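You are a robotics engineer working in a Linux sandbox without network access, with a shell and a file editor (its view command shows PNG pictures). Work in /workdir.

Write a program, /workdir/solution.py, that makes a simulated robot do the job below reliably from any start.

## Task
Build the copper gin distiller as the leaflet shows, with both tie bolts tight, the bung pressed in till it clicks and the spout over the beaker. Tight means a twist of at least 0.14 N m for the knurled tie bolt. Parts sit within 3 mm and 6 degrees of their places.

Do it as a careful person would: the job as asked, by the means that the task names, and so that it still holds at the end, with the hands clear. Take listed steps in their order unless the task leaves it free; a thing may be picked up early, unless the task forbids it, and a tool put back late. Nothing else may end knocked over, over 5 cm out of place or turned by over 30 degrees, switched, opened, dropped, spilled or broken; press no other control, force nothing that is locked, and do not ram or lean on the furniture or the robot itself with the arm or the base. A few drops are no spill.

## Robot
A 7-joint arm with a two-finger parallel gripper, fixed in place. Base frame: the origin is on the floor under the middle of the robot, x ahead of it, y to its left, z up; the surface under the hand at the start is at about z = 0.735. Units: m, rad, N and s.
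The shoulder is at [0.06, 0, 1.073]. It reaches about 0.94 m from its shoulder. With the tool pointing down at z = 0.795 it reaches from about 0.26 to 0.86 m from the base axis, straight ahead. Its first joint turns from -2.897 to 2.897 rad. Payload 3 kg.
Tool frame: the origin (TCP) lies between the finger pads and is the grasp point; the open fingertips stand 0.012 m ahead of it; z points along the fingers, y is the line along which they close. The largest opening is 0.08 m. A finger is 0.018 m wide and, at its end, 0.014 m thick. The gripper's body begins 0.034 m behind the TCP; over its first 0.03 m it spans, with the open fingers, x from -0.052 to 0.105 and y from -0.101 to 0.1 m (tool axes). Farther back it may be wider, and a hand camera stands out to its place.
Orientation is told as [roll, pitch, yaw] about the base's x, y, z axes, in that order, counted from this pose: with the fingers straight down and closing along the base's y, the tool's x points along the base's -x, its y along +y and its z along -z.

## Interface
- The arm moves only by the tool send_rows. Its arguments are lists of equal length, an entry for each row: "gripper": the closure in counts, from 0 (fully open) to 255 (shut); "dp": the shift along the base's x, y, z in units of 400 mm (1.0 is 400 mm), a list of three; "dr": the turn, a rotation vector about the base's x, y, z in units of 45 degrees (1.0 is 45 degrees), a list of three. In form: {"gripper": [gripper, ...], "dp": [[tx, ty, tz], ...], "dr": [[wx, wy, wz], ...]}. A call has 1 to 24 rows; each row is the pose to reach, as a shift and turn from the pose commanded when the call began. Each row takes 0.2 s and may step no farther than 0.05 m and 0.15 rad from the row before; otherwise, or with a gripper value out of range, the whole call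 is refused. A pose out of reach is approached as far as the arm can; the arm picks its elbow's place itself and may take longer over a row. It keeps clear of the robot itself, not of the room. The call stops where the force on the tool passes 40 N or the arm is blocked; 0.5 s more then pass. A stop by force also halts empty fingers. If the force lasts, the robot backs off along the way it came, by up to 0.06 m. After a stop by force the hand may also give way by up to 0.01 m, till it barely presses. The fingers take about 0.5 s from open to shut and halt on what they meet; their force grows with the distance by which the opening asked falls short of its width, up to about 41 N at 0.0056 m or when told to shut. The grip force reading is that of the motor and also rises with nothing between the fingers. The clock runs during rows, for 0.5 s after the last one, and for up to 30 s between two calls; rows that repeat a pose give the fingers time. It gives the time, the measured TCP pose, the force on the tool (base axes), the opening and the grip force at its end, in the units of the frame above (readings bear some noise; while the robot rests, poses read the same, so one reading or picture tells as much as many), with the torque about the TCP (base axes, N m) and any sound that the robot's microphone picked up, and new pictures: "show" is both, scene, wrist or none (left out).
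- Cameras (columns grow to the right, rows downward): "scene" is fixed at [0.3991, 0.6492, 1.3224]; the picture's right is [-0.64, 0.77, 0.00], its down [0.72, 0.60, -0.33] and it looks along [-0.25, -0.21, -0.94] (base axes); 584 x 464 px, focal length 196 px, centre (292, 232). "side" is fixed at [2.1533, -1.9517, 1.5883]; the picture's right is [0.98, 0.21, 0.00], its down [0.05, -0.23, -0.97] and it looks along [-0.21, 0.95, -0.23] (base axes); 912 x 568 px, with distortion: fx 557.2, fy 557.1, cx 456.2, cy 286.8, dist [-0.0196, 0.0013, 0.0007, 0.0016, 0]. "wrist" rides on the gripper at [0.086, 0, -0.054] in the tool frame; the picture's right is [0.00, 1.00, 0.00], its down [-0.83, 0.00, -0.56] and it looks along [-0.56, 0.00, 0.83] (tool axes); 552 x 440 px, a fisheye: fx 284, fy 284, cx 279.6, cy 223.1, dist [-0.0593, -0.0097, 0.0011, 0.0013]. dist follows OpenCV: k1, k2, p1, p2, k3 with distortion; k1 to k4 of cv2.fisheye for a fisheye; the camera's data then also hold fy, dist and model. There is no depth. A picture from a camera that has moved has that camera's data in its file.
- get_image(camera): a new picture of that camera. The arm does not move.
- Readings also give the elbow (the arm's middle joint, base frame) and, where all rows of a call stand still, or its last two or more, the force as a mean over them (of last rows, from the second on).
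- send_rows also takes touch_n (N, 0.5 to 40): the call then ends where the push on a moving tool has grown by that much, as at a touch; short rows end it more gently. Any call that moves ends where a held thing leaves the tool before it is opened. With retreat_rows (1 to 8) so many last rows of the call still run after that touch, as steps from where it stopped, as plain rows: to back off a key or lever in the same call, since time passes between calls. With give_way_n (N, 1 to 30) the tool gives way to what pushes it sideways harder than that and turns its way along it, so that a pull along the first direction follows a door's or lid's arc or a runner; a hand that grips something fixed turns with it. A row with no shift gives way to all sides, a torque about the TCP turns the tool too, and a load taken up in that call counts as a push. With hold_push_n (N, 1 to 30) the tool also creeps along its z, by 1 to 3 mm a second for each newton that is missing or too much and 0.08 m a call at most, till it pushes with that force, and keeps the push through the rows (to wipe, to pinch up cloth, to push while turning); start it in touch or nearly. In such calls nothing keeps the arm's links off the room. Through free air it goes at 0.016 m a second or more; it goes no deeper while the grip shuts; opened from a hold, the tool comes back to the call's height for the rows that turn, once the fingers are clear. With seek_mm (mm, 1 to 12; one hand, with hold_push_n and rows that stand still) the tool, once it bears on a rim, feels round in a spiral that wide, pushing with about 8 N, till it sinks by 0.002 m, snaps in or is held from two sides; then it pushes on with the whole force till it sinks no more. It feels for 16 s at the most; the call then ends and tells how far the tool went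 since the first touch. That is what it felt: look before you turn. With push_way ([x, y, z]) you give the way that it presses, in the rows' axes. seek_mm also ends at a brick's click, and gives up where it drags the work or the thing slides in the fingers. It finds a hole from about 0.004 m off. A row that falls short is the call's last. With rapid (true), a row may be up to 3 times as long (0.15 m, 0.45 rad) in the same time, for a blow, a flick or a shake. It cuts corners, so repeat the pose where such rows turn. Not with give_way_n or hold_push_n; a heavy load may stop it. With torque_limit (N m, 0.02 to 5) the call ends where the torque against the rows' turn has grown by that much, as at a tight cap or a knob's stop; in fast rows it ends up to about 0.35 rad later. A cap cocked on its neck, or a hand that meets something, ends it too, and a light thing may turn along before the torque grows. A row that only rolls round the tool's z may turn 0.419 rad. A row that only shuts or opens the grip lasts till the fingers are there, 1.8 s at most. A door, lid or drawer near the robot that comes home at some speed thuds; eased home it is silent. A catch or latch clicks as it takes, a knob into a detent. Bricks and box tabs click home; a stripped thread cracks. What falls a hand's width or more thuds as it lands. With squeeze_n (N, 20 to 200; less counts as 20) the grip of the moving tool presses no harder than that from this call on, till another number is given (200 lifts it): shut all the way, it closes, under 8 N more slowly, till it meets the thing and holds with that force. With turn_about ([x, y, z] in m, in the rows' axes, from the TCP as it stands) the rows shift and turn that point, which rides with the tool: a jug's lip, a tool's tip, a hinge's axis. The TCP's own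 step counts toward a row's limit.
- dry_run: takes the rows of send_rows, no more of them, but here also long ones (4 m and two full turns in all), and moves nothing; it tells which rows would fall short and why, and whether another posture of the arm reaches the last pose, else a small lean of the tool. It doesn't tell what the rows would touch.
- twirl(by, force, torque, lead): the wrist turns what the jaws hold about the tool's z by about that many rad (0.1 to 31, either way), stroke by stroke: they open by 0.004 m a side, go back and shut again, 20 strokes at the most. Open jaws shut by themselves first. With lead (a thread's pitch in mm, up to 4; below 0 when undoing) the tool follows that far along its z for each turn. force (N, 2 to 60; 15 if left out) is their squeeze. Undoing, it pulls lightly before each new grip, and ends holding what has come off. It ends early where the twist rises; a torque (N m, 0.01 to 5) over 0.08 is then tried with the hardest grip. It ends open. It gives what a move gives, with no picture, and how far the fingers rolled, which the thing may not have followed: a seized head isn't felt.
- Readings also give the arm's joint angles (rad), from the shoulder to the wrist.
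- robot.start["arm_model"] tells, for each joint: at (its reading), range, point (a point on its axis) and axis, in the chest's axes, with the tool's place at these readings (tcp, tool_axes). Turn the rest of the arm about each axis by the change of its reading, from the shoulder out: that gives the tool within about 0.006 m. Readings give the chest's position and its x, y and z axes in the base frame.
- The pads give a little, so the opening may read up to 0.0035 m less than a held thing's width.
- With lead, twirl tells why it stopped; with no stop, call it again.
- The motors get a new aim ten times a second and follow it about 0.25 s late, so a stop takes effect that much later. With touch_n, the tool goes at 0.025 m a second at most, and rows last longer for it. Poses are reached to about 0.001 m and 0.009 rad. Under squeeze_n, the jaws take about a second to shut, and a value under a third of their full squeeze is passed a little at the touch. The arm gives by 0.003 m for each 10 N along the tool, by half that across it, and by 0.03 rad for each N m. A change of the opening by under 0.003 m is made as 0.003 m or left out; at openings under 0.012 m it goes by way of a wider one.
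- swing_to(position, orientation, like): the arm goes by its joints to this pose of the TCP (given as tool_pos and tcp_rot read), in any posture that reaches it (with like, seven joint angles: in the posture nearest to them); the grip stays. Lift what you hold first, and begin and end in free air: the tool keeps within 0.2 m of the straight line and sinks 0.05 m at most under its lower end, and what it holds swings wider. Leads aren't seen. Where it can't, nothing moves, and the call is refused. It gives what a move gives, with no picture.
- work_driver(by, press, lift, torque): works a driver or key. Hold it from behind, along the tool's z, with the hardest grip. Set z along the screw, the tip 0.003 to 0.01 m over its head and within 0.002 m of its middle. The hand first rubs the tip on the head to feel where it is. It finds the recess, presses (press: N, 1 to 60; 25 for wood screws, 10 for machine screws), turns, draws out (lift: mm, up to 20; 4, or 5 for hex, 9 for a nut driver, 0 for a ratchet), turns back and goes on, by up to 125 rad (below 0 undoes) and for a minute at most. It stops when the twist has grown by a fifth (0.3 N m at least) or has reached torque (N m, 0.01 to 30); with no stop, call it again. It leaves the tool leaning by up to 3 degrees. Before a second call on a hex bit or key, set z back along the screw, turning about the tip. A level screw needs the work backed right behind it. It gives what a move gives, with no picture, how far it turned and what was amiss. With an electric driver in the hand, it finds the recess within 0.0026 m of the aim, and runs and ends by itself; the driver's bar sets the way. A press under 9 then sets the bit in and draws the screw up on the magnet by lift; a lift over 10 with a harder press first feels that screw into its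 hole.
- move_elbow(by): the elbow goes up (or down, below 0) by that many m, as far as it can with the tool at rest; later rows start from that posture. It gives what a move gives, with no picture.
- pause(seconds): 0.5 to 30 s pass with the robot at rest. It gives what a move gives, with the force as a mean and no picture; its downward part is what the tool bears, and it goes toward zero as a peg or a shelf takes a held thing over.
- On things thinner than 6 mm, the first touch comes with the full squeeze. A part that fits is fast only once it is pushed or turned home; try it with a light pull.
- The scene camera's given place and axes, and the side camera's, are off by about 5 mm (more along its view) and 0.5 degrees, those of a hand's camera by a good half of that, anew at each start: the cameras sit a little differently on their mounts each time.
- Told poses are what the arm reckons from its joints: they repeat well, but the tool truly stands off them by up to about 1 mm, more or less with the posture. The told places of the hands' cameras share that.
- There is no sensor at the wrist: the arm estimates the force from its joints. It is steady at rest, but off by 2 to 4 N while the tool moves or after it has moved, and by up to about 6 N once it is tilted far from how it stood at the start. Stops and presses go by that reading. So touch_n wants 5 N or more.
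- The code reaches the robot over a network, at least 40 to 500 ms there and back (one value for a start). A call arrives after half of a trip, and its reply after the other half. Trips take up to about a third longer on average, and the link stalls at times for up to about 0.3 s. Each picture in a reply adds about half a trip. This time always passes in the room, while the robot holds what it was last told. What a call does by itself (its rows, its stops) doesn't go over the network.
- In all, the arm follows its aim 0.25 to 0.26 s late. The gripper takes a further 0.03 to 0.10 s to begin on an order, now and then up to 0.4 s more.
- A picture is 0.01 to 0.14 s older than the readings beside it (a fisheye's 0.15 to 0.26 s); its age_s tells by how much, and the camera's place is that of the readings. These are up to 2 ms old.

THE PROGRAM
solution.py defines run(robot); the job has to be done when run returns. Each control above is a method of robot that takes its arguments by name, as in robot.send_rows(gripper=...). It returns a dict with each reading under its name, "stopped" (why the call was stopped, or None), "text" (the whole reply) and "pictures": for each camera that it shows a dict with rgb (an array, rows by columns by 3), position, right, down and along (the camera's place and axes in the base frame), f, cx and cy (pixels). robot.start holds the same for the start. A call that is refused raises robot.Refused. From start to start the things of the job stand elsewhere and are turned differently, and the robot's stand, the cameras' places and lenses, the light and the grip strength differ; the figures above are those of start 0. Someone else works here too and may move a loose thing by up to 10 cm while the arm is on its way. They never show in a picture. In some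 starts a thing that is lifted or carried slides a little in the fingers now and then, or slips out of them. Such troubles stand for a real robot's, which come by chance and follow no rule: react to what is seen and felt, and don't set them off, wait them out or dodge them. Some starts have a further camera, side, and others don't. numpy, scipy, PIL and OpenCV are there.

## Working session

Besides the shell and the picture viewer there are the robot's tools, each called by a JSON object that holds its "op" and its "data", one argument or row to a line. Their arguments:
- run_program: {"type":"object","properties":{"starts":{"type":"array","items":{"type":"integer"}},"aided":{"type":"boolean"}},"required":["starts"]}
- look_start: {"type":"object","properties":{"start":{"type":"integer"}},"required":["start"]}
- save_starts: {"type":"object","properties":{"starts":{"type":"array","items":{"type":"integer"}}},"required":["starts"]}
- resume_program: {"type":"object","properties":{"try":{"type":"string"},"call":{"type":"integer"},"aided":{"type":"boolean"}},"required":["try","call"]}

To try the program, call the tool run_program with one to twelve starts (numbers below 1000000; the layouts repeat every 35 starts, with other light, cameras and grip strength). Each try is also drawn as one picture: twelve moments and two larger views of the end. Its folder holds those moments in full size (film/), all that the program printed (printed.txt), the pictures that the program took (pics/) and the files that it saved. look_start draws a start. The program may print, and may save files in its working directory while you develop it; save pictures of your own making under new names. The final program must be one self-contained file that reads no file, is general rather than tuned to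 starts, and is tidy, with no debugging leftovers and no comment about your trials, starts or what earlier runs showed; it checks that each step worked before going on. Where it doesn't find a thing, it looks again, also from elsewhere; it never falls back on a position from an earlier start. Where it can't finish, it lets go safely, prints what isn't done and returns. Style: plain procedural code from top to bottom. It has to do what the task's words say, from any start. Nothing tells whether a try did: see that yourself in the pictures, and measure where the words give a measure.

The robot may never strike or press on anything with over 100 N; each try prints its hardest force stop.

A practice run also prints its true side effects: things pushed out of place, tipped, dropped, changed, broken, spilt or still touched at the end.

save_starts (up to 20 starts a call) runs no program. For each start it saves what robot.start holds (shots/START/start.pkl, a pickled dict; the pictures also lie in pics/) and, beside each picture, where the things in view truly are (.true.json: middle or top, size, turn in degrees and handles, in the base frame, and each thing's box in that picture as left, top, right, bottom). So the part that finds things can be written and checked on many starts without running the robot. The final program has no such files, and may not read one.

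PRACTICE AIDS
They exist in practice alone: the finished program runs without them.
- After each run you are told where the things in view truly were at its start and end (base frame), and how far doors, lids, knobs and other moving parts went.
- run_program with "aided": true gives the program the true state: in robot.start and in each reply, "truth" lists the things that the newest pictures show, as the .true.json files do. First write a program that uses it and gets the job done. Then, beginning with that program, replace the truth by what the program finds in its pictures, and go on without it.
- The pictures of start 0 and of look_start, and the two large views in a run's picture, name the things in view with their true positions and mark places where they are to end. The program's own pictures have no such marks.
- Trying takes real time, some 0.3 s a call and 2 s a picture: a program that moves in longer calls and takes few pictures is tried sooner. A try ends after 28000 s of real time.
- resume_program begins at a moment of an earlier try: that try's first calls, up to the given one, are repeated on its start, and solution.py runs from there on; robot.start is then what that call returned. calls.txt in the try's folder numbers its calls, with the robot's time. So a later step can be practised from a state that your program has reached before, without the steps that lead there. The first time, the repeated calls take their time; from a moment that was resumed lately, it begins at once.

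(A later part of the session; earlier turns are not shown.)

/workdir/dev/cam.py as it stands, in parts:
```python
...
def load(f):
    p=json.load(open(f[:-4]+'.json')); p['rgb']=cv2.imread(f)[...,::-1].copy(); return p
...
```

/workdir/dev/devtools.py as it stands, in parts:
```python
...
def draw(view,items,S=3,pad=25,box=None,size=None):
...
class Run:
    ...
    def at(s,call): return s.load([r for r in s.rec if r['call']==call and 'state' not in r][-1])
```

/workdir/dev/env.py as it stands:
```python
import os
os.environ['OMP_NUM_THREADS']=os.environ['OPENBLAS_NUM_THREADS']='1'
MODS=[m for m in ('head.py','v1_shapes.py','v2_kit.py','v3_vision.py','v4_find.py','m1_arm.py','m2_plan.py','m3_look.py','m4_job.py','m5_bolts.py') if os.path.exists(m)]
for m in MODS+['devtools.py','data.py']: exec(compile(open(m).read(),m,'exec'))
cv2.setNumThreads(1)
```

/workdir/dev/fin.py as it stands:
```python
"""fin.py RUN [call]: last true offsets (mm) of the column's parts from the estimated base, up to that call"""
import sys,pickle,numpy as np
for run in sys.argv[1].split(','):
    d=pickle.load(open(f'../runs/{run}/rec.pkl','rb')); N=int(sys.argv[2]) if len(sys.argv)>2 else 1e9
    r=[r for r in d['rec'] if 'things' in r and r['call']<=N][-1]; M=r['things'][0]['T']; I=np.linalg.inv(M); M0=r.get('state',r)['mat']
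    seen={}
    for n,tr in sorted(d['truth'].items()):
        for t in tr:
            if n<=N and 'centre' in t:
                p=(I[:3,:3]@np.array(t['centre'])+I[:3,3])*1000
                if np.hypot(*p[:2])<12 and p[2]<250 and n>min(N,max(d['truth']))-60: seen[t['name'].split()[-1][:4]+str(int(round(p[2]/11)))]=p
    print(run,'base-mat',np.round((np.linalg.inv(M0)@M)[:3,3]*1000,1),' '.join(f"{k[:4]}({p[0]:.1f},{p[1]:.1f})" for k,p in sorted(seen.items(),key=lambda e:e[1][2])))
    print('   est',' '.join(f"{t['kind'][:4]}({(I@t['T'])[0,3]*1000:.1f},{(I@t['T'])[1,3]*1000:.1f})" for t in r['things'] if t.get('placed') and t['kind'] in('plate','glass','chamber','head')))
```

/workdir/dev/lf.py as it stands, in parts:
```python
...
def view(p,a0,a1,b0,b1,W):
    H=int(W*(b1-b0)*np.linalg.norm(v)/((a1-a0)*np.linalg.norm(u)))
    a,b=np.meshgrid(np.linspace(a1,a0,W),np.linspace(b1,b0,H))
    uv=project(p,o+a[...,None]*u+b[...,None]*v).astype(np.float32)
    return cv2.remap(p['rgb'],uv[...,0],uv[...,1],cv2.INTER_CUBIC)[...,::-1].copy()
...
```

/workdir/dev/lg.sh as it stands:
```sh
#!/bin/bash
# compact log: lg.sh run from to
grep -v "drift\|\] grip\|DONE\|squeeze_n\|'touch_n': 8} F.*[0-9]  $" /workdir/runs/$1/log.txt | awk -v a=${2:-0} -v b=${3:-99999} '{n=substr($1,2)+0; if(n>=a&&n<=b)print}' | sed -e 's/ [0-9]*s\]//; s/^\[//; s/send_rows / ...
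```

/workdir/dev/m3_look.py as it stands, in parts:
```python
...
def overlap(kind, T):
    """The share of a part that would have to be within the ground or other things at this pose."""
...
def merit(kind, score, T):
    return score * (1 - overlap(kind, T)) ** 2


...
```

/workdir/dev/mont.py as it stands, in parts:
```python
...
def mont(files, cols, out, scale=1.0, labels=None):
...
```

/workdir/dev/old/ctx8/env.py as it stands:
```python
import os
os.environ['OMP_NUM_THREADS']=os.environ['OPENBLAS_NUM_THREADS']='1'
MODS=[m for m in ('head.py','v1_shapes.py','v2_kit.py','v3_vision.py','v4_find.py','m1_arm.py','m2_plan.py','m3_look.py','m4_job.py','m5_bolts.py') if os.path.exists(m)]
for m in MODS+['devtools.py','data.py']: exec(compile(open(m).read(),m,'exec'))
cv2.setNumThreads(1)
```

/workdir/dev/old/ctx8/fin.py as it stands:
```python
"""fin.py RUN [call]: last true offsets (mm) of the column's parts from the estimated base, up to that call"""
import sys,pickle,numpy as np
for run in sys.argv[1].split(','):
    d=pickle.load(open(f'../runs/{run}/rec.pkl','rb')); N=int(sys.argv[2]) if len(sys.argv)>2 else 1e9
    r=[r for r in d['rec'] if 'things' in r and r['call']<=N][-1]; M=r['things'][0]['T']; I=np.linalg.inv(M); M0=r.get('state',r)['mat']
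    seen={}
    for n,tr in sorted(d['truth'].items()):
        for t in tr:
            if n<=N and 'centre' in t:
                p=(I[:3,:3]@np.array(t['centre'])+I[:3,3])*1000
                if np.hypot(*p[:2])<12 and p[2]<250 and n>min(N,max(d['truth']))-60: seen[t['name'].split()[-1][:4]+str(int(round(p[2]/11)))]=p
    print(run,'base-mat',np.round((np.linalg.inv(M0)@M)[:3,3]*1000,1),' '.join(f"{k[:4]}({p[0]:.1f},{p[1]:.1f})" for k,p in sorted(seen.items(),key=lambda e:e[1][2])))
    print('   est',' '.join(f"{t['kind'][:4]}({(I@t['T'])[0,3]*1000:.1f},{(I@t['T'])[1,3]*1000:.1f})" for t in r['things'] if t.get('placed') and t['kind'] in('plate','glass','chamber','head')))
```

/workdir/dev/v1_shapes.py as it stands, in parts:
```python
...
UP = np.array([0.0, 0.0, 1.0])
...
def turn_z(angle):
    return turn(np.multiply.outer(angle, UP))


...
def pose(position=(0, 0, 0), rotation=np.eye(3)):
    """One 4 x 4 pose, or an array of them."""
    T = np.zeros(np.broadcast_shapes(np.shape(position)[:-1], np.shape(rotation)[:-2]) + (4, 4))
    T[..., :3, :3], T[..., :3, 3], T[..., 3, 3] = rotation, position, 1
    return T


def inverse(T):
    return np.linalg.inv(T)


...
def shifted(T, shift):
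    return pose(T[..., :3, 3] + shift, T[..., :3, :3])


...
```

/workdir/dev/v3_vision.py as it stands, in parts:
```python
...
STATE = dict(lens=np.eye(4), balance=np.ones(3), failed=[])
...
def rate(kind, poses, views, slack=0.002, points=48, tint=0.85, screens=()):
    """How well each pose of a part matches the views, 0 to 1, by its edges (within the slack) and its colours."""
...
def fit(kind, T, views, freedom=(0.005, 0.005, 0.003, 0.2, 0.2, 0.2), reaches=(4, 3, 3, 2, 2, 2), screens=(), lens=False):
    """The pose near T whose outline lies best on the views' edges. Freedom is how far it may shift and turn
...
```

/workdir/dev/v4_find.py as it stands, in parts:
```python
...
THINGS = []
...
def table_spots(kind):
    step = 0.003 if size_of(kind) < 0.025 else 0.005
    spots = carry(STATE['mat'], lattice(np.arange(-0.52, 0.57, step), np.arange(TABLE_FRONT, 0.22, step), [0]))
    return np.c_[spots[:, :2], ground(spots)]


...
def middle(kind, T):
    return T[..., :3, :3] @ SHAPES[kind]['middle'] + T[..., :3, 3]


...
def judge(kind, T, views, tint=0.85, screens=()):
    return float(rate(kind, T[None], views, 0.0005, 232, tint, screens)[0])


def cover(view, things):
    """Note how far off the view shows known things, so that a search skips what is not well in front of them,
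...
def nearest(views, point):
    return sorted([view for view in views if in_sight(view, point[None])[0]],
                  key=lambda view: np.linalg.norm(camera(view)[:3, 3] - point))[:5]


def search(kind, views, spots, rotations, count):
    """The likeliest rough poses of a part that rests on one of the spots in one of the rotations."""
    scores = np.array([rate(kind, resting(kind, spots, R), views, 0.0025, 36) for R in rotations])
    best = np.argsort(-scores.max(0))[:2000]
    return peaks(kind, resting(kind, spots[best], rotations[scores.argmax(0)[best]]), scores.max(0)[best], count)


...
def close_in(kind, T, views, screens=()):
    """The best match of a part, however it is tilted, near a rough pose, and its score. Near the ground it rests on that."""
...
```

```bash
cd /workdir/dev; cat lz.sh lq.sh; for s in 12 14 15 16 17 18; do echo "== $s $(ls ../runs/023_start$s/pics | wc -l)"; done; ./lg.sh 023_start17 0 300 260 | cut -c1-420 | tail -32
```

```text
#!/bin/bash
./lq.sh $1 ${2:-0} ${3:-99999} | grep -v "pick_out" | sed -E 's/inspect ([a-z]*) 0(\.[0-9][0-9])[0-9]* \[(-?[0-9]*)\.[0-9],(-?[0-9]*)\.[0-9],(-?[0-9]*)\.[0-9]\] tilt ([0-9]*).*/I\2(\3,\4,\5)t\6/; s/^[0-9]* [a-z]* short 0?(-?0?\.[0-9]*) (.).*/\1\2/; s/^[0-9]* GRIP [a-z]* ([0-9.]*) lean (-?[0-9]*) (w[0-9]*).*/G\1,\2,\3/; s/^[0-9]* PINCH [a-z]* ([0-9.inf]*) (w[0-9]*).*/P\1,\2/; s/^[0-9]* set down [a-z]* (.)[a-z]* .*,(-?[0-9]*)\.[0-9]\] tilt ([0-9]*).*/set\1,z\2,t\3/; s/^[0-9]* TAKE FAILED/MISS/; s/^[0-9]* confirm [a-z]* False ([0-9.]*).*/noconf\1/; s/ \{.*left the tool/ LEFT/; s/ \{.*limit at ([0-9]*) N.*/ HIT\1/; s/ \{.*out of reach.*/ REACH/' | tr '\n' ' ' | sed -E 's/([0-9]* TEST DROP)/\n\1/g'; echo
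#!/bin/bash
./lg.sh $1 ${2:-0} ${3:-99999} 400 | grep -v " still d\| hold \|confirm .* True\|touch_n.*[0-9] *$\| placed \|stock\|pick_out True\|GRIP .* inf\| found \|LOST\|travel True" | sed 's/\(inspect [a-z]* [^t]*tilt [0-9.]* [0-9.]*\).*/\1/; s/ (the readings.*//; s/the force on the tool passed its //' | cut -c1-${4:-130}
== 12 504
== 14 338
== 15 360
== 16 306
== 17 144
== 18 340
0 start 17
61 stock 129s condenser 0.42 [394.9,-178.0,0.1] tilt 0.0; pipe 0.48 [305.0,-125.0,-0.3] tilt 0.3; bolt 0.50 [400.5,49.7,-0.8] tilt 1.4; bolt 0.54 [460.4,49.6,-0.4] tilt 1.3; head 0.46 [325.1,5.1,0.1] tilt 0.0; chamber 0.48 [239.1,73.2,-1.0] tilt 1.5; plate 0.5
86 found thermometer 0.3522 [-111.4,141.8,-6.0] tilt 65.6 0.2233 [310.6,162.5,-5.3] tilt 68.7 0.2224 [299.5,159.6,-5.4] tilt 66.6 0.206 [-435.3,-253.7,4.7] tilt 87.6
98 inspect thermometer 0.2923 [-122.2,141.8,-5.0] tilt 67.3 0.2897 [-117.6,141.9,-5.7] tilt 66.7 0.2863 [-115.4,141.9,-5.8] tilt 66.5 0.2769 [-121.8,142.1,-5.8] tilt 66.4
111 inspect thermometer 0.129 [318.0,165.8,30.4] tilt 157.5 0.114 [307.3,139.9,18.3] tilt 111.7 0.114 [307.4,188.2,22.3] tilt 120.2 0.1121 [308.6,173.2,22.5] tilt 121.9
126 inspect thermometer 0.2202 [-429.6,-267.3,13.6] tilt 102.2 0.1654 [-408.7,-264.9,10.5] tilt 97.3 0.1634 [-419.0,-305.6,12.6] tilt 101.3 0.1503 [-402.9,-260.9,30.4] tilt 151.6
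126 pick_out False 149s
133 confirm beaker True 0.67 d [-0.3,1.0,-0.2] [202.8,-179.2,0.2] tilt 0.0
135 {'touch_n': 8} F [-1.6,0.0,-0.5] gap 0.0531 
136 confirm beaker True 0.55 d [-0.1,0.1,-0.1] [202.7,-179.2,0.1] tilt 0.0
143 hold beaker 0.61 d [0.2,-0.0,-0.4] rot [0.0,-0.1,0.0]
143 still d [0.2,0.4,-0.2]
144 {'touch_n': 8} F [-1.3,0.4,1.4] gap 0.0397 
145 hold beaker 0.64 d [-0.1,0.1,0.2] rot [0.0,-0.0,0.0]
145 still d [-0.0,0.1,0.2]
146 {'touch_n': 8} F [-1.4,1.1,1.1] gap 0.0397 
147 {'touch_n': 6} F [0.3,0.9,1.8] gap 0.0397 stopped in row 6
147 beaker short -0.0002 True
150 beaker placed 0.6542 [125.0,-51.8,14.0] tilt 0.0 free 0.6546 [124.9,-51.9,13.6] tilt 0.2 0.0002 0.0005
165 found thermometer 0.39 [-84.2,140.1,-5.3] tilt 66.8 0.3692 [-105.5,140.7,-5.4] tilt 65.9 0.368 [-121.5,141.7,-5.4] tilt 66.3 0.3271 [-68.6,196.2,21.7] tilt 117.9
178 inspect thermometer 0.2728 [-92.2,140.6,-5.5] tilt 66.8 0.2719 [-85.3,197.7,23.9] tilt 125.6 0.2543 [-101.5,140.6,-5.1] tilt 67.0 0.2508 [-70.5,138.9,-3.4] tilt 68.6
190 inspect thermometer 0.2879 [-102.5,141.1,-6.5] tilt 65.9 0.287 [-103.8,141.3,-6.7] tilt 65.0 0.2847 [-116.8,141.1,-5.1] tilt 67.5 0.2784 [-118.0,141.4,-5.4] tilt 67.0
202 inspect thermometer 0.3008 [-106.8,141.3,-6.3] tilt 65.3 0.2905 [-105.0,141.2,-5.3] tilt 67.2 0.2871 [-97.4,141.3,-6.9] tilt 65.0 0.286 [-120.5,141.8,-6.1] tilt 65.6
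202 pick_out False 52s
228 found thermometer 0.3955 [-108.9,140.7,-5.0] tilt 65.6 0.3917 [-121.7,141.9,-5.3] tilt 67.1 0.2494 [146.6,204.7,-7.6] tilt 63.2 0.2218 [-444.6,-161.5,1.5] tilt 80.7
240 inspect thermometer 0.3165 [-112.2,141.0,-5.8] tilt 66.3 0.3096 [-114.4,141.4,-6.4] tilt 65.5 0.3025 [-112.8,141.0,-5.9] tilt 65.8 0.2957 [-108.4,141.4,-6.6] tilt 65.5
253 inspect thermometer 0.1842 [151.1,217.0,21.6] tilt 119.8 0.1761 [150.8,217.0,21.8] tilt 119.7 0.1735 [148.1,217.4,22.1] tilt 119.9 0.1712 [151.1,216.7,22.1] tilt 120.2
269 inspect thermometer 0.1043 [-457.9,-188.5,-0.1] tilt 77.7 0.1013 [-457.7,-188.8,-0.0] tilt 77.3 0.0992 [-458.3,-189.4,0.3] tilt 77.6 0.0932 [-453.0,-164.5,30.6] tilt 164.7
269 pick_out False 272s
269 FAILED thermometer
270 END cpu 655.850843864
```

```bash
cd /workdir/dev; cat > tmp.py <<'E'
exec(open('env.py').read())
R=Run('023_start17'); r=[r for r in R.rec if r['tag']=='state'][0]; R.load(r); I=inverse(STATE['mat'])
T=pose([0.458,0.088,STATE['mat'][2,3]]); print((I@T)[:3,3]*1000)
V=[R.view(c) for c in R.calls if c<=61][3:]
k='thermometer'; N=nearest(V,middle(k,T)); T=fit(k,T,N,(0.003,0.003,0.001,0,0,0))
print([v['call'] for v in N],judge(k,T,N),judge(k,T,N,0),rate(k,T[None],V,0.0025,36),close_in(k,T,V)[0])
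ims=[draw(v,[(k,T)],size=200,pad=30) for v in N]
for v in V: cover(v,[t for t in THINGS if t['kind']!='holders'])
print(judge(k,T,N),judge(k,T,N,0),rate(k,T[None],V,0.0025,36),overlap(k,T)); s,X=close_in(k,T,V); print(s,merit(k,s,X))
ims+=[draw(v,[(k,T)],size=200,pad=30) for v in N]
sp=table_spots(k); print([((middle(k,I@X)*1000).round().tolist(),rate(k,X[None],V,0.0025,36).round(2)[0],round(close_in(k,X,V)[0],2)) for X in search(k,V,sp[sp[:,2]<STATE['mat'][2,3]+.02],turn_z(np.zeros(1)),6)])
mont(ims,len(N),'m1.png')
E
python tmp.py; grep -h "stock" ../runs/02*/log.txt | grep -o "thermometer 0[.0-9]*" | cut -d' ' -f2 | tr '\n' ' '
```

```text
[ 351.33967704 -236.44640605    0.        ]
[44, 38, 41, 35, 47] 0.5466596277221941 0.5926460390006393 [0.51902259] 0.5197042681104994
0.5818900423545461 0.6292155779410769 [0.58625584] 0.0
0.0 0.0
[([353.0, -237.0, 19.0], np.float64(0.59), 0.0), ([434.0, -42.0, 19.0], np.float64(0.22), 0.2), ([-55.0, -159.0, 19.0], np.float64(0.12), 0.2), ([416.0, -231.0, 19.0], np.float64(0.1), 0.11), ([371.0, -120.0, 19.0], np.float64(0.09), 0.12), ([-127.0, 33.0, 19.0], np.float64(0.09), 0.17)]
0.71 0.63 0.70 0.62 0.67 0.66 0.73 0.60 0.60 0.65 0.70 0.75 0.73 0.69 0.57 0.67 0.71 0.75 0.77 0.68 0.64 0.63 0.59 
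```

View /workdir/dev/m1.png

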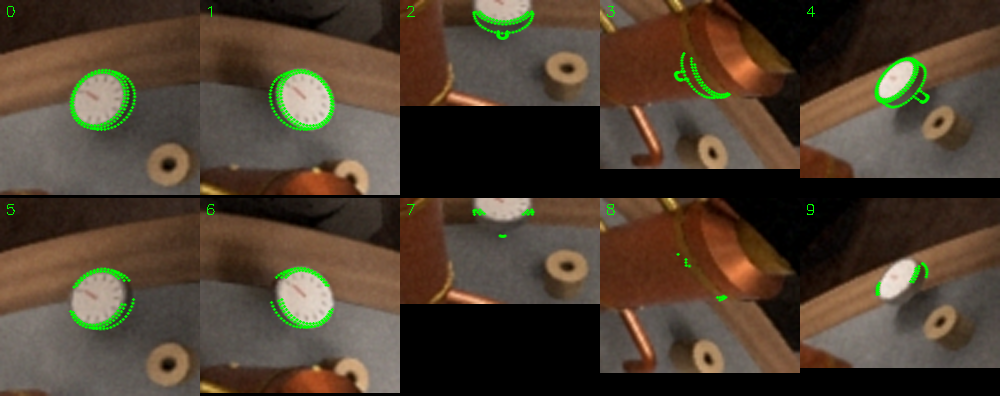

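```bash
cd /workdir/dev; grep -h "REPORT inspect" ../runs/019*/log.txt ../runs/02*/log.txt | awk '{printf "%s %.2f\n",$5,$6}' | sort | awk '{a[$1]=a[$1]" "substr($2,3)} END{for(k in a) print k":"a[k]}'; for s in 16; do echo "== $s"; ./lq.sh 023_start$s 0 9999 150 | grep -v "short -\?0.00[0-2].* True" | tail -48; done
```

```text
bung: 60 70 81
condenser: 16 17 17 18 36 45 45 46 47 47 49 50 52 52 54
pipe: 07 10 14 15 18 18 58 60 62 62 65 67 68 69 70 72 73 73 73
cap: 08 08 08 20 27 27 27 29 30 31 41 47 47 56 59 61 63 65 65 65 66 67 67 67 69 69 70 70 71 71 71 72 72 72 73 73 73 73 73 74 74 74 74 74 74 74 74 74 74 74 74 75 75 75 75 75 76 76 76 76 76 76 77 77 77 79
basket: 16 16 17 17 17 18 21 22 22 24 26 26 27 29 30 30 32 33 34 34 34 34 34 35 35 35 36 36 36 36 36 36 37 37 37 37 38 38 38 38 38 38 39 39 39 39 39 39 39 39 39 40 40 40 40 41 41 41 41 42 42 43 43 52 53 53 56 56 56 56 57 57 57 57 57 57 58 58 58 58 58 58 59 59 59 59 60 60 61 61 63 64 64
thermometer: 10 13 17 17 18 18 18 19 19 19 20 21 21 21 22 22 23 23 24 24 24 24 24 25 25 26 26 26 27 27 27 27 28 28 28 28 29 29 30 30 30 31 31 31 32 32 32 33 33 34 38 39 39 40 41 45 51 53 53 54 55 55 56 56 57 63 68 76
plate: 36 47 53 65 65 68 69 69 71 72 74 78
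beaker: 10 13 14 19 19 19 20 20 21 21 22 22 23 24 24 25 25 25 25 26 27 27 28 29 29 32 32 33 33 33 34 34 43 52 53 57 58 60 61 62 63 64
bolt: 10 11 12 12 12 13 14 14 17 18 19 19 19 19 20 23 24 28 29 30 31 31 32 33 33 34 34 34 34 35 35 35 35 35 35 36 36 36 36 36 37 37 37 38 38 38 39 40 40 40 43 43 44 44 48 60
glass: 64 67 69 72 77
chamber: 65 67 75
head: 48 55 57 58 58 59 67
== 16
0 start 16
88 {} F [1.2,0.5,0.9] gap 0.0415 {'out of reach,approached as far as the arm can': 'row 6 (row 6: joint 4 at its end (1 is at the shoulder); short by 
88 travel False 0.5s
88 TAKE FAILED
89 {} F [1.2,0.5,1.2] gap 0.0415 {'out of reach,approached as far as the arm can': 'row 1 (row 1: joint 4 at its end (1 is at the shoulder); short by 
89 travel False 0.5s
90 {} F [1.4,0.4,1.1] gap 0.0415 {'out of reach,approached as far as the arm can': 'row 1 (row 1: joint 4 at its end (1 is at the shoulder); short by 
90 travel False 0.5s
91 {} F [1.2,0.5,1.0] gap 0.0415 {'out of reach,approached as far as the arm can': 'row 1 (row 1: joint 4 at its end (1 is at the shoulder); short by 
91 travel False 0.5s
92 {} F [1.3,0.5,1.0] gap 0.0415 {'out of reach,approached as far as the arm can': 'row 1 (row 1: joint 4 at its end (1 is at the shoulder); short by 
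92 travel False 0.3s
93 {} F [1.5,0.5,0.9] gap 0.0415 {'out of reach,approached as far as the arm can': 'row 1 (row 1: joint 4 at its end (1 is at the shoulder); short by 
93 travel False 0.4s
94 {} F [1.3,0.6,1.0] gap 0.0415 {'out of reach,approached as far as the arm can': 'row 1 (row 1: joint 4 at its end (1 is at the shoulder); short by 
94 travel False 0.4s
111 inspect thermometer 0.6764 [284.3,-198.3,0.2] tilt 4.2 0.6679
155 bung short 0.0065 True
164 bung 0.0002 snap
401 basket short 0.0126 False
404 NOT SEATED
431 inspect basket 0.162 [8.3,101.0,10.9] tilt 73.5 0.1461
444 inspect basket 0.2687 [-179.9,108.7,15.9] tilt 98.3 0.2645
458 inspect basket 0.3646 [135.6,105.9,30.4] tilt 85.1 0.3612
458 pick_out False 49s
494 inspect basket 0.3368 [0.1,-260.0,11.0] tilt 83.4 0.3159
508 inspect basket 0.1648 [-428.3,-139.5,11.9] tilt 77.5 0.1589
521 inspect basket 0.1746 [-421.1,-161.2,15.9] tilt 97.9 0.1689
521 pick_out False 81s
547 inspect basket 0.1676 [14.3,144.0,17.7] tilt 103.2 0.1631
562 inspect basket 0.2223 [-163.1,110.3,13.8] tilt 92.2 0.2221
576 inspect basket 0.1807 [-3.4,169.6,20.0] tilt 110.3 0.1732
576 pick_out False 48s
615 inspect basket 0.3311 [396.6,-230.4,22.1] tilt 94.2 0.3296
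634 inspect basket 0.1722 [-424.3,-232.3,17.1] tilt 101.3 0.1667
649 inspect basket 0.293 [-70.2,200.4,12.7] tilt 89.1 0.2871
649 pick_out False 81s
649 FAILED basket
650 END cpu 520.494051806
```

```bash
cd /workdir/dev; grep -E "^\[(40[1-4]|41[0-9]) " ../runs/023_start16/log.txt | cut -c1-330; grep -h "basket placed" ../runs/02*/log.txt ../runs/019*/log.txt | cut -c10-150; grep -E "^\[8[0-9] " ../runs/023_start16/log.txt | cut -c1-460; cat > tmp.py <<'E'
exec(open('env.py').read())
R=Run('023_start16'); v=R.at(404); b=[t for t in THINGS if t['kind']=='basket'][0]; c=[t for t in THINGS if t['kind']=='chamber'][0]
T=shifted(c['T'],0.008*UP); ims=[draw(v,[('basket',T)],size=300,pad=40)]
r=[r for r in R.rec if r['tag']=='matches' and r['call']>404][0]; R.load(r); V=[R.view(*c) for c in r['calls']]
ims+=[draw(v,[('basket',T)],size=300,pad=30) for v in V]; mont(ims,4,'m1.png')
E
python tmp.py
```

```text
[401 763s]    send_rows {'touch_n': 6} F [0.4, 0.6, 2.1] M [0.03, -0.06, 0.07] gap 0.0415   
[401 763s] REPORT basket short 0.0126 False
[404 767s] REPORT basket placed 0.4404 [-0.8, 0.1, 191.5] tilt 0.0 free 0.6625 [1.4, -1.1, 191.7] tilt 3.0 0.0007 0.0029
[404 767s] NOT SEATED
[416 789s] REPORT found basket 0.3255 [21.5, 147.2, 16.7] tilt 100.4 0.2611 [-170.3, 117.0, 14.9] tilt 96.5 0.2335 [142.6, 69.9, 42.4] tilt 165.5 0.231 [-43.6, 141.2, 9.3] tilt 61.4
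] REPORT basket placed 0.6885 [-0.9, 0.7, 191.0] tilt 0.0 free 0.7019 [-1.0, 0.8, 190.9] tilt 0.6 0.0003 0.0007
] REPORT basket placed 0.6164 [-0.8, 0.7, 191.5] tilt 0.0 free 0.6209 [-0.8, 0.7, 191.4] tilt 0.4 0.0008 0.0008
] REPORT basket placed 0.5725 [-0.8, 1.7, 191.5] tilt 0.0 free 0.574 [-0.8, 1.9, 191.1] tilt 0.4 0.0005 0.0007
s] REPORT basket placed 0.4335 [0.1, 3.1, 191.4] tilt 0.0 free 0.5981 [-0.3, 4.7, 190.1] tilt 0.5 0.0004 0.0025
] REPORT basket placed 0.4945 [-0.3, 1.2, 191.5] tilt 0.0 free 0.6011 [-0.9, 0.0, 191.6] tilt 1.6 0.0006 0.0026
] REPORT basket placed 0.3475 [-1.5, 1.0, 191.8] tilt 0.0 free 0.521 [-3.8, 0.0, 194.0] tilt 4.5 0.0003 0.0054
s] REPORT basket placed 0.5595 [-1.1, 1.3, 191.8] tilt 0.0 free 0.651 [-2.4, 0.3, 190.7] tilt 1.8 0.0002 0.0026
s] REPORT basket placed 0.5367 [-1.0, 1.2, 191.6] tilt 0.0 free 0.6412 [-1.4, 0.3, 191.1] tilt 0.5 0.0003 0.0012
] REPORT basket placed 0.6555 [0.8, -0.9, 191.5] tilt 0.0 free 0.661 [0.8, -0.8, 191.4] tilt 0.1 0.0015 0.0015
] REPORT basket placed 0.6155 [-0.3, -0.1, 191.2] tilt 0.0 free 0.6882 [-0.7, -2.2, 193.4] tilt 4.8 0.0009 0.005
] REPORT basket placed 0.4404 [-0.8, 0.1, 191.5] tilt 0.0 free 0.6625 [1.4, -1.1, 191.7] tilt 3.0 0.0007 0.0029
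] REPORT basket placed 0.5981 [-0.4, 0.6, 191.3] tilt 0.0 free 0.6603 [-0.4, 0.8, 190.5] tilt 0.8 0.0005 0.0014
] REPORT basket placed 0.6752 [-0.8, 0.4, 191.4] tilt 0.0 free 0.675 [-0.8, 0.5, 191.1] tilt 0.2 0.0001 0.0004
] REPORT basket placed 0.6434 [-0.0, -0.4, 191.5] tilt 0.0 free 0.6497 [-0.0, -0.5, 191.3] tilt 0.2 0.0009 0.001
] REPORT basket placed 0.6514 [-0.4, 0.5, 191.4] tilt 0.0 free 0.6515 [-0.3, 0.6, 191.3] tilt 0.0 0.0002 0.0004
[80 181s]    send_rows {'touch_n': 6} F [0.5, -1.0, 2.2] M [0.0, 0.27, -0.12] gap 0.0394   stopped in row 7: the force on the tool changed by as much as was asked
[80 181s] REPORT beaker short 0.0002 True
[83 184s] REPORT beaker placed 0.605 [124.6, -53.0, 13.9] tilt 0.0 free 0.6095 [124.6, -53.0, 13.9] tilt 0.2 0.001 0.0013
[83 184s] DONE beaker
[83 184s] grip thermometer 3.0 lean 10 w30 1.2s
[88 197s]    send_rows {} F [1.2, 0.5, 0.9] M [0.03, 0.26, 0.15] gap 0.0415 {'out of reach, approached as far as the arm can': 'row 6 (row 6: joint 4 at its end (1 is at the shoulder); short by 0.038 m and 0.105 rad)'}  
[88 197s] travel False 0.5s
[88 197s] TAKE FAILED
[89 198s]    send_rows {} F [1.2, 0.5, 1.2] M [0.03, 0.26, 0.14] gap 0.0415 {'out of reach, approached as far as the arm can': 'row 1 (row 1: joint 4 at its end (1 is at the shoulder); short by 0.035 m and 0.0 rad)'}  
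[89 198s] travel False 0.5s
```

View /workdir/dev/m1.png

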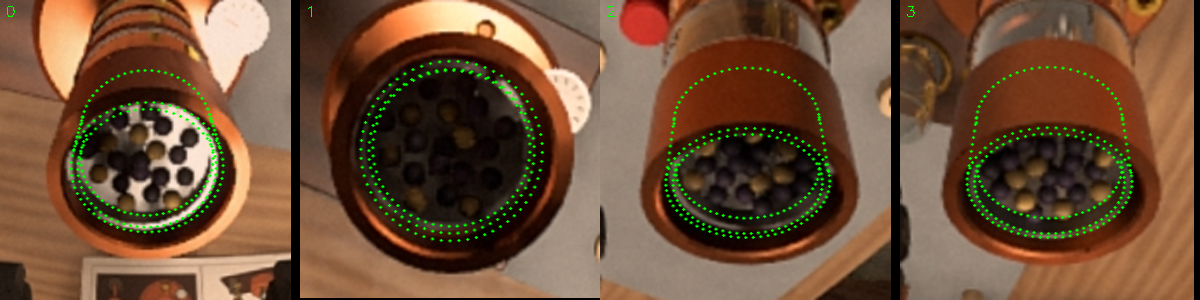

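```bash
cd /workdir/dev; for s in 12 14 15 18; do echo "== $s"; ./lq.sh 023_start$s 0 9999 120 | grep -v "short -\?0.00[0-2].* True\|short -\?0.0 True\| knob \|twirl" ; done
```

```text
== 12
0 start 12
72 {} F [-0.1,0.5,0.1] gap 0.0 stopped in row 3: the held thing left the tool
72 travel False 0.9s
101 inspect beaker 0.5848 [68.0,-153.6,55.8] tilt 179.6 0.5833
101 PINCH beaker 7.0 w42 12.5s [2.6,4.0,0.4] 55
122 set down beaker True [35.6,-182.9,28.4] tilt 96.0
151 inspect beaker 0.6121 [57.0,-142.2,20.9] tilt 90.7 0.6074
151 GRIP beaker 5.8 lean 70 w42 3.6s
161 {} F [0.0,0.5,-0.3] gap 0.0 stopped in row 1: the held thing left the tool
161 travel False 1.4s
188 inspect beaker 0.3218 [25.4,-287.1,8.1] tilt 70.1 0.2892
194 confirm beaker False 0.02 d [0.0,0.0,0.0] [25.4,-287.1,8.1] tilt 70.1
194 TAKE FAILED
219 inspect beaker 0.2201 [40.4,-294.9,12.7] tilt 81.7 0.2198
231 inspect beaker 0.2631 [10.0,-185.7,26.2] tilt 95.3 0.1886
231 GRIP beaker 7.0 lean 80 w42 0.5s
236 confirm beaker False 0.07 d [0.0,0.0,0.0] [10.0,-185.7,26.2] tilt 95.3
236 TAKE FAILED
260 inspect beaker 0.6292 [49.8,-148.4,21.2] tilt 90.9 0.628
260 GRIP beaker 6.3 lean -40 w42 0.5s
260 PINCH beaker 2.9 w42 8.2s [0.1,4.8,27.5] 1
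276 set down beaker True [41.6,-175.2,12.8] tilt 39.6
305 inspect beaker 0.6182 [42.6,-180.3,55.4] tilt 179.3 0.6169
305 PINCH beaker 6.8 w42 17.0s [-2.2,-4.3,0.4] 55
324 set down beaker True [37.2,-182.8,22.8] tilt 94.5
353 inspect beaker 0.6361 [64.8,-140.9,21.5] tilt 91.8 0.6314
353 GRIP beaker 6.8 lean -50 w42 0.8s
376 NOT SEATED
403 inspect beaker 0.4344 [126.0,-52.1,13.3] tilt 0.5 0.426
445 bung short 0.0068 True
453 bung -0.0006 snap
631 {} F [-0.6,0.0,-0.1] gap 0.0 stopped in row 3: the held thing left the tool
631 travel False 0.7s
660 inspect glass 0.6442 [-202.5,-218.4,-0.1] tilt 0.6 0.6377
724 basket short 0.0127 False
768 bolt short 0.1398 False
775 bolt short 0.0096 True
805 bolt short 0.1405 False
812 bolt short 0.0085 True
913 turned 44.672 False [-1.2,45.1,78.2] tilt 0.3
1000 turned 43.276 False [-0.3,-45.4,78.2] tilt 0.3
1017 turned 1.71 True [-0.4,-45.8,77.9] tilt 0.3
1034 turned 1.937 True [-0.8,44.9,77.9] tilt 0.3
1057 turned 5.601 True [-0.4,-45.6,77.1] tilt 0.3
1072 turned 0.035 True [-0.8,44.6,78.0] tilt 0.3
1108 {} F [-0.5,-1.0,1.4] gap 0.0 {'heard': 'thud'} stopped in row 8: the held thing left the tool
1108 travel False 0.7s
1137 inspect pipe 0.5787 [306.4,-124.6,-1.8] tilt 10.8 0.5469
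1146 {} F [-0.6,-1.4,-0.4] gap 0.0 stopped in row 4: the held thing left the tool
1148 TAKE FAILED
1174 inspect pipe 0.6161 [305.6,-124.1,-1.2] tilt 10.1 0.5077
1198 END cpu 681.162585768
== 14
0 start 14
101 inspect head 0.5911 [336.7,81.3,0.2] tilt 0.3 0.579
168 bung short 0.0099 True
176 bung 0.0035 None
178 bung -0.0006 snap
407 basket short 0.0125 False
453 bolt short 0.1401 False
460 bolt short 0.008 True
490 bolt short 0.1403 False
497 bolt short 0.008 True
596 turned 43.276 False [-2.4,47.0,78.3] tilt 0.5
685 turned 44.672 False [-0.9,-45.3,78.2] tilt 0.1
701 turned 0.314 True [-0.9,-45.7,78.1] tilt 0.1
718 turned 2.461 True [-1.6,46.0,78.0] tilt 0.5
733 turned 0.035 True [-0.8,-45.3,78.1] tilt 0.1
779 END cpu 581.218114497
== 15
0 start 15
128 bung short 0.0078 True
137 bung 0.0001 snap
212 {} F [-0.6,0.7,-1.6] gap 0.0 stopped in row 2: the held thing left the tool
212 travel False 0.3s
242 inspect plate 0.6482 [-119.2,-249.7,-1.4] tilt 20.0 0.6407
270 confirm cap False 0.14 d [0.0,0.0,0.0] [-224.9,-145.3,-0.0] tilt 0.0
273 TAKE FAILED
299 inspect cap 0.7387 [-232.6,-69.8,0.6] tilt 0.2 0.7354
451 basket short 0.0129 False
495 bolt short 0.1402 False
502 bolt short 0.008 True
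532 bolt short 0.1404 False
539 bolt short 0.0085 True
644 turned 47.464 False [-1.2,46.4,78.0] tilt 0.3
725 turned 41.723 True [-0.8,-47.1,78.5] tilt 0.4
740 turned 0.035 True [-0.8,-47.5,78.7] tilt 0.4
757 turned 1.92 True [-0.4,46.0,77.5] tilt 0.3
774 turned 2.338 True [-0.8,-47.6,78.3] tilt 0.4
790 turned 1.902 True [-0.4,45.8,77.5] tilt 0.3
806 turned 0.035 True [-0.6,-47.6,78.1] tilt 0.4
850 END cpu 321.66470592
== 18
0 start 18
125 bung short 0.0077 True
133 bung 0.003 snap
358 confirm basket False 0.04 d [0.0,0.0,0.0] [5.8,-178.1,-0.2] tilt 0.0
361 TAKE FAILED
387 inspect basket 0.5631 [-64.3,-209.2,0.1] tilt 0.4 0.5631
407 basket short 0.0126 False
454 bolt short 0.1395 False
461 bolt short 0.0086 True
492 bolt short 0.1394 False
499 bolt short 0.0105 True
607 turned 49.925 True [-1.4,46.8,78.1] tilt 0.3
640 turned 13.751 True [0.5,-44.8,83.5] tilt 0.2
656 turned 1.605 True [0.5,-44.8,83.4] tilt 0.2
670 turned 0.384 True [-2.0,47.4,77.8] tilt 0.3
727 turned 27.362 True [0.5,-44.8,79.1] tilt 0.2
742 turned 1.012 True [-1.6,47.2,77.9] tilt 0.3
757 turned 0.035 True [0.5,-44.8,79.1] tilt 0.2
802 END cpu 310.867128082
```

```bash
cd /workdir/dev; sed -n '84,99p' ../runs/023_start16/calls.txt | cut -c1-260
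```

```text
84 187.6 s send_rows
85 189.1 s send_rows
86 191.7 s send_rows
87 193.3 s swing_to
88 196.7 s send_rows
89 198.3 s send_rows
90 199.8 s send_rows
91 201.3 s send_rows
92 202.7 s send_rows
93 204.1 s send_rows
94 205.5 s send_rows
95 209.3 s send_rows
96 212.6 s send_rows
97 215.8 s send_rows
98 217.2 s send_rows
99 217.5 s get_image
```

```bash
cd /workdir/dev; f() { awk -v a=$2 -v b=$3 '{n=substr($1,2)+0} n>=a&&n<=b' ../runs/$1/log.txt | grep -E "twirl|knob|turned" | sed -E "s/\[([0-9]*) [0-9]*s\] */\1 /; s/twirl \{'force': 15, 'torque': ([0-9.]*), 'lead': 1.0\}/T\1/; s/\{'fingers rolled': ([0-9.]*)\}/r\1/; s/the twist at the wrist rose to the torque asked for/TORQ/; s/gap [0-9.]*//; s/REPORT //; s/, /,/g; s/ +/ /g" | cut -c1-150; }; f 023_start18 600 760; echo; f 023_start12 1000 1075; python fin.py 023_start12,023_start14,023_start15,023_start18
```

```text
600 T0.1 F [-0.7,0.3,0.7] M [-0.02,-0.08,0.27] {'fingers rolled': 1.396,'strokes': 2} 
602 T0.1 F [0.2,-1.2,-0.6] M [0.15,0.07,0.09] {'fingers rolled': 1.396,'strokes': 2} 
604 T0.1 F [-1.0,-0.8,1.0] M [0.17,-0.07,0.17] {'fingers rolled': 1.396,'strokes': 2} 
606 T0.1 F [0.4,2.6,-1.1] M [-0.25,0.08,0.2] {'fingers rolled': 1.065,'strokes': 3} TORQ
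607 turned 49.925 True [-1.4,46.8,78.1] tilt 0.3
615 knob 0.5803 [0.3,-44.8,85.7] tilt 0.2
619 knob 0.5451 [0.5,-44.8,85.7] tilt 0.2
621 T0.1 F [1.4,1.6,0.4] M [-0.14,0.23,0.15] {'fingers rolled': 1.396,'strokes': 2} 
623 T0.1 F [0.2,-0.2,1.0] M [0.01,0.1,0.2] {'fingers rolled': 1.396,'strokes': 2} 
625 T0.1 F [1.1,0.0,-1.1] M [0.05,0.15,0.12] {'fingers rolled': 1.396,'strokes': 2} 
627 T0.1 F [0.2,1.3,-1.1] M [-0.09,0.01,0.29] {'fingers rolled': 1.396,'strokes': 2} 
629 T0.1 F [0.9,2.1,0.3] M [-0.08,0.09,0.18] {'fingers rolled': 1.396,'strokes': 2} 
631 T0.1 F [0.3,-0.2,-0.9] M [0.13,0.03,0.24] {'fingers rolled': 1.396,'strokes': 2} 
633 T0.1 F [0.3,-0.8,-1.1] M [0.05,-0.04,0.28] {'fingers rolled': 1.396,'strokes': 2} 
635 T0.1 F [0.5,0.7,0.2] M [-0.16,-0.02,0.11] {'fingers rolled': 1.396,'strokes': 2} 
637 T0.1 F [1.4,0.8,0.0] M [-0.05,0.22,0.12] {'fingers rolled': 1.396,'strokes': 3} 
639 T0.1 F [0.9,-0.5,-1.7] M [0.01,0.14,0.21] {'fingers rolled': 1.187,'strokes': 2} TORQ
640 turned 13.751 True [0.5,-44.8,83.5] tilt 0.2
647 knob 0.5773 [0.5,-44.9,83.6] tilt 0.2
651 knob 0.5763 [0.5,-44.8,83.6] tilt 0.2
653 T0.1 F [-0.3,-0.3,0.2] M [0.08,0.09,0.22] {'fingers rolled': 1.396,'strokes': 2} 
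655 T0.1 F [1.5,0.1,-0.3] M [0.06,0.23,0.17] {'fingers rolled': 0.209,'strokes': 2} TORQ
656 turned 1.605 True [0.5,-44.8,83.4] tilt 0.2
663 knob 0.599 [-1.9,47.0,78.2] tilt 0.3
667 knob 0.5942 [-2.0,47.4,77.9] tilt 0.3
669 T0.22 F [-0.7,0.4,0.6] M [-0.05,0.06,0.18] {'fingers rolled': 0.384,'strokes': 2} TORQ
670 turned 0.384 True [-2.0,47.4,77.8] tilt 0.3
678 knob 0.626 [0.4,-44.7,83.2] tilt 0.2
682 knob 0.6143 [0.5,-44.8,83.2] tilt 0.2
684 T0.22 F [1.6,0.4,-1.4] M [0.0,0.17,0.12] {'fingers rolled': 1.396,'strokes': 2} 
686 T0.22 F [1.3,0.9,-1.8] M [-0.01,0.11,0.26] {'fingers rolled': 1.396,'strokes': 2} 
688 T0.22 F [0.6,0.9,-1.0] M [0.01,0.18,0.18] {'fingers rolled': 1.396,'strokes': 2} 
690 T0.22 F [0.9,0.4,-1.2] M [-0.07,0.0,0.17] {'fingers rolled': 1.396,'strokes': 2} 
692 T0.22 F [1.1,-0.7,0.4] M [0.15,0.08,0.2] {'fingers rolled': 1.396,'strokes': 2} 
694 T0.22 F [0.5,-0.5,-0.3] M [0.09,0.09,0.23] {'fingers rolled': 1.396,'strokes': 2} 
696 T0.22 F [0.9,-0.4,0.1] M [0.16,0.08,0.18] {'fingers rolled': 1.396,'strokes': 2} 
698 T0.22 F [0.1,0.3,-1.0] M [0.13,0.02,0.23] {'fingers rolled': 1.396,'strokes': 2} 
700 T0.22 F [1.3,0.4,-1.7] M [-0.04,0.15,0.17] {'fingers rolled': 1.396,'strokes': 2} 
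702 T0.22 F [1.0,0.1,-0.2] M [-0.02,0.14,0.17] {'fingers rolled': 1.396,'strokes': 2} 
706 knob 0.5934 [0.5,-44.8,81.2] tilt 0.2
708 T0.22 F [0.6,-0.6,-0.6] M [0.14,0.09,0.13] {'fingers rolled': 1.396,'strokes': 2} 
710 T0.22 F [0.5,0.7,-0.9] M [-0.02,0.03,0.15] {'fingers rolled': 1.396,'strokes': 2} 
712 T0.22 F [0.8,0.2,0.0] M [-0.09,0.14,0.14] {'fingers rolled': 1.396,'strokes': 2} 
714 T0.22 F [0.3,-0.5,-0.9] M [0.17,0.0,0.19] {'fingers rolled': 1.396,'strokes': 2} 
716 T0.22 F [1.6,0.0,-1.0] M [-0.03,0.14,0.22] {'fingers rolled': 1.396,'strokes': 2} 
718 T0.22 F [1.0,0.0,-1.3] M [0.04,0.06,0.36] {'fingers rolled': 1.396,'strokes': 2} 
720 T0.22 F [1.1,0.8,-0.6] M [-0.01,0.07,0.25] {'fingers rolled': 1.396,'strokes': 2} 
722 T0.22 F [1.5,0.0,-1.4] M [-0.04,0.11,0.21] {'fingers rolled': 1.396,'strokes': 2} 
724 T0.22 F [-0.3,-0.7,-0.6] M [0.12,-0.03,0.26] {'fingers rolled': 1.396,'strokes': 2} 
726 T0.22 F [0.1,0.1,0.5] M [0.08,-0.02,0.23] {'fingers rolled': 0.838,'strokes': 2} TORQ
727 turned 27.362 True [0.5,-44.8,79.1] tilt 0.2
735 knob 0.5757 [-1.7,47.2,78.0] tilt 0.3
739 knob 0.6075 [-1.6,47.2,78.0] tilt 0.3
741 T0.22 F [0.2,0.1,-0.4] M [-0.03,-0.02,0.32] {'fingers rolled': 1.012,'strokes': 4} TORQ
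742 turned 1.012 True [-1.6,47.2,77.9] tilt 0.3
750 knob 0.5743 [0.5,-44.6,79.0] tilt 0.2
754 knob 0.5919 [0.5,-44.8,79.1] tilt 0.2
756 T0.22 F [0.4,0.5,-0.6] M [0.0,0.13,0.23] {'fingers rolled': 0.035,'strokes': 2} TORQ
757 turned 0.035 True [0.5,-44.8,79.1] tilt 0.2

1000 turned 43.276 False [-0.3,-45.4,78.2] tilt 0.3
1008 knob 0.5648 [-0.3,-45.7,78.0] tilt 0.3
1012 knob 0.5922 [-0.4,-45.8,78.2] tilt 0.3
1014 T0.1 F [-1.1,-0.9,-0.2] M [0.18,0.15,-0.1] {'fingers rolled': 1.396,'strokes': 2} 
1016 T0.1 F [-0.5,0.0,0.2] M [0.02,0.27,-0.12] {'fingers rolled': 0.314,'strokes': 2} TORQ
1017 turned 1.71 True [-0.4,-45.8,77.9] tilt 0.3
1025 knob 0.6009 [-0.9,44.9,78.0] tilt 0.3
1029 knob 0.5929 [-0.8,44.9,78.2] tilt 0.3
1031 T0.22 F [-0.5,-1.0,0.9] M [-0.04,0.26,-0.08] {'fingers rolled': 1.396,'strokes': 2} 
1033 T0.22 F [-1.0,-0.6,1.1] M [0.11,0.03,-0.07] {'fingers rolled': 0.541,'strokes': 2} TORQ
1034 turned 1.937 True [-0.8,44.9,77.9] tilt 0.3
1042 knob 0.5615 [-0.5,-45.7,78.1] tilt 0.3
1046 knob 0.6278 [-0.4,-45.6,78.0] tilt 0.3
1048 T0.22 F [-0.3,-0.1,-0.2] M [0.12,0.19,0.05] {'fingers rolled': 1.396,'strokes': 2} 
1050 T0.22 F [-0.4,-0.6,0.6] M [0.23,0.18,-0.11] {'fingers rolled': 1.396,'strokes': 3} 
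1052 T0.22 F [-1.0,-1.3,0.7] M [0.16,0.25,-0.01] {'fingers rolled': 1.396,'strokes': 3} 
1054 T0.22 F [-0.8,-1.3,1.8] M [0.13,0.01,-0.15] {'fingers rolled': 1.396,'strokes': 3} 
1056 T0.22 F [-0.7,-0.3,1.0] M [0.12,0.17,-0.13] {'fingers rolled': 0.017,'strokes': 2} TORQ
1057 turned 5.601 True [-0.4,-45.6,77.1] tilt 0.3
1065 knob 0.5924 [-0.8,44.7,77.8] tilt 0.3
1069 knob 0.6214 [-0.8,44.6,78.0] tilt 0.3
1071 T0.22 F [-1.0,0.6,1.4] M [-0.04,0.12,-0.08] {'fingers rolled': 0.035,'strokes': 2} TORQ
1072 turned 0.035 True [-0.8,44.6,78.0] tilt 0.3
023_start12 base-mat [-0.1 -0.5  0.4] plat(0.1,0.4) cap1(-0.9,-0.6) glas(0.1,0.4) plat(-0.9,1.4) cap1(-0.9,0.4) glas(-0.9,0.4) plat(-0.9,1.4) cap1(0.1,1.4) glas(-0.9,0.4) cham(-0.9,0.4) bask(-1.9,0.4) head(-0.9,0.4)
   est plat(-0.2,0.1) glas(-0.1,0.2) plat(-0.6,0.4) glas(-0.7,-0.1) plat(-0.4,0.5) glas(-0.3,0.8) cham(-0.6,1.1) head(-0.3,0.1)
023_start14 base-mat [0.3 0.6 0.1] plat(0.0,-0.2) cap1(-0.7,-0.9) glas(-1.4,-0.2) plat(-1.4,-0.2) cap1(-2.1,0.5) glas(-1.4,-0.2) plat(-1.4,-0.2) cap1(-1.4,-0.2) glas(-1.4,-0.2) cham(-2.1,-0.9) bask(-1.4,-1.6) head(-1.4,-0.2)
   est plat(-0.5,0.6) glas(-0.2,-0.0) plat(-0.5,-0.1) glas(0.1,0.9) plat(-0.5,1.1) glas(-0.1,0.6) cham(-0.6,-0.2) head(0.2,-0.1)
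023_start15 base-mat [1.1 0.2 0.3] plat(-0.2,-0.8) cap1(-0.2,-0.8) glas(-1.6,-0.8) plat(-0.9,-0.1) cap1(-1.6,0.6) glas(-1.6,-0.8) plat(-2.3,-0.1) cap1(-3.0,0.6) glas(-1.6,-0.8) cham(-2.3,-1.5) bask(-3.7,-1.5) head(-1.6,-0.8)
   est plat(0.1,-0.2) glas(0.1,0.6) plat(-0.2,1.5) glas(0.5,1.2) plat(-0.7,1.1) glas(-0.7,0.9) cham(0.3,0.7) head(-0.2,-0.3)
023_start18 base-mat [0.2 1.4 0.3] plat(-0.5,-0.5) cap1(-1.5,-0.5) glas(-0.5,-0.5) plat(-1.5,-1.5) cap1(-0.5,-0.5) glas(-1.5,-0.5) plat(-1.5,-0.5) cap1(-2.5,-0.5) glas(-1.5,-1.5) cham(-1.5,-0.5) bask(-2.5,-1.5) head(-1.5,-0.5)
   est plat(-0.6,0.5) glas(0.5,0.4) plat(0.5,0.9) glas(0.5,0.4) plat(-0.9,0.6) glas(-0.6,-0.0) cham(-0.5,0.6) head(-0.2,0.0)
```

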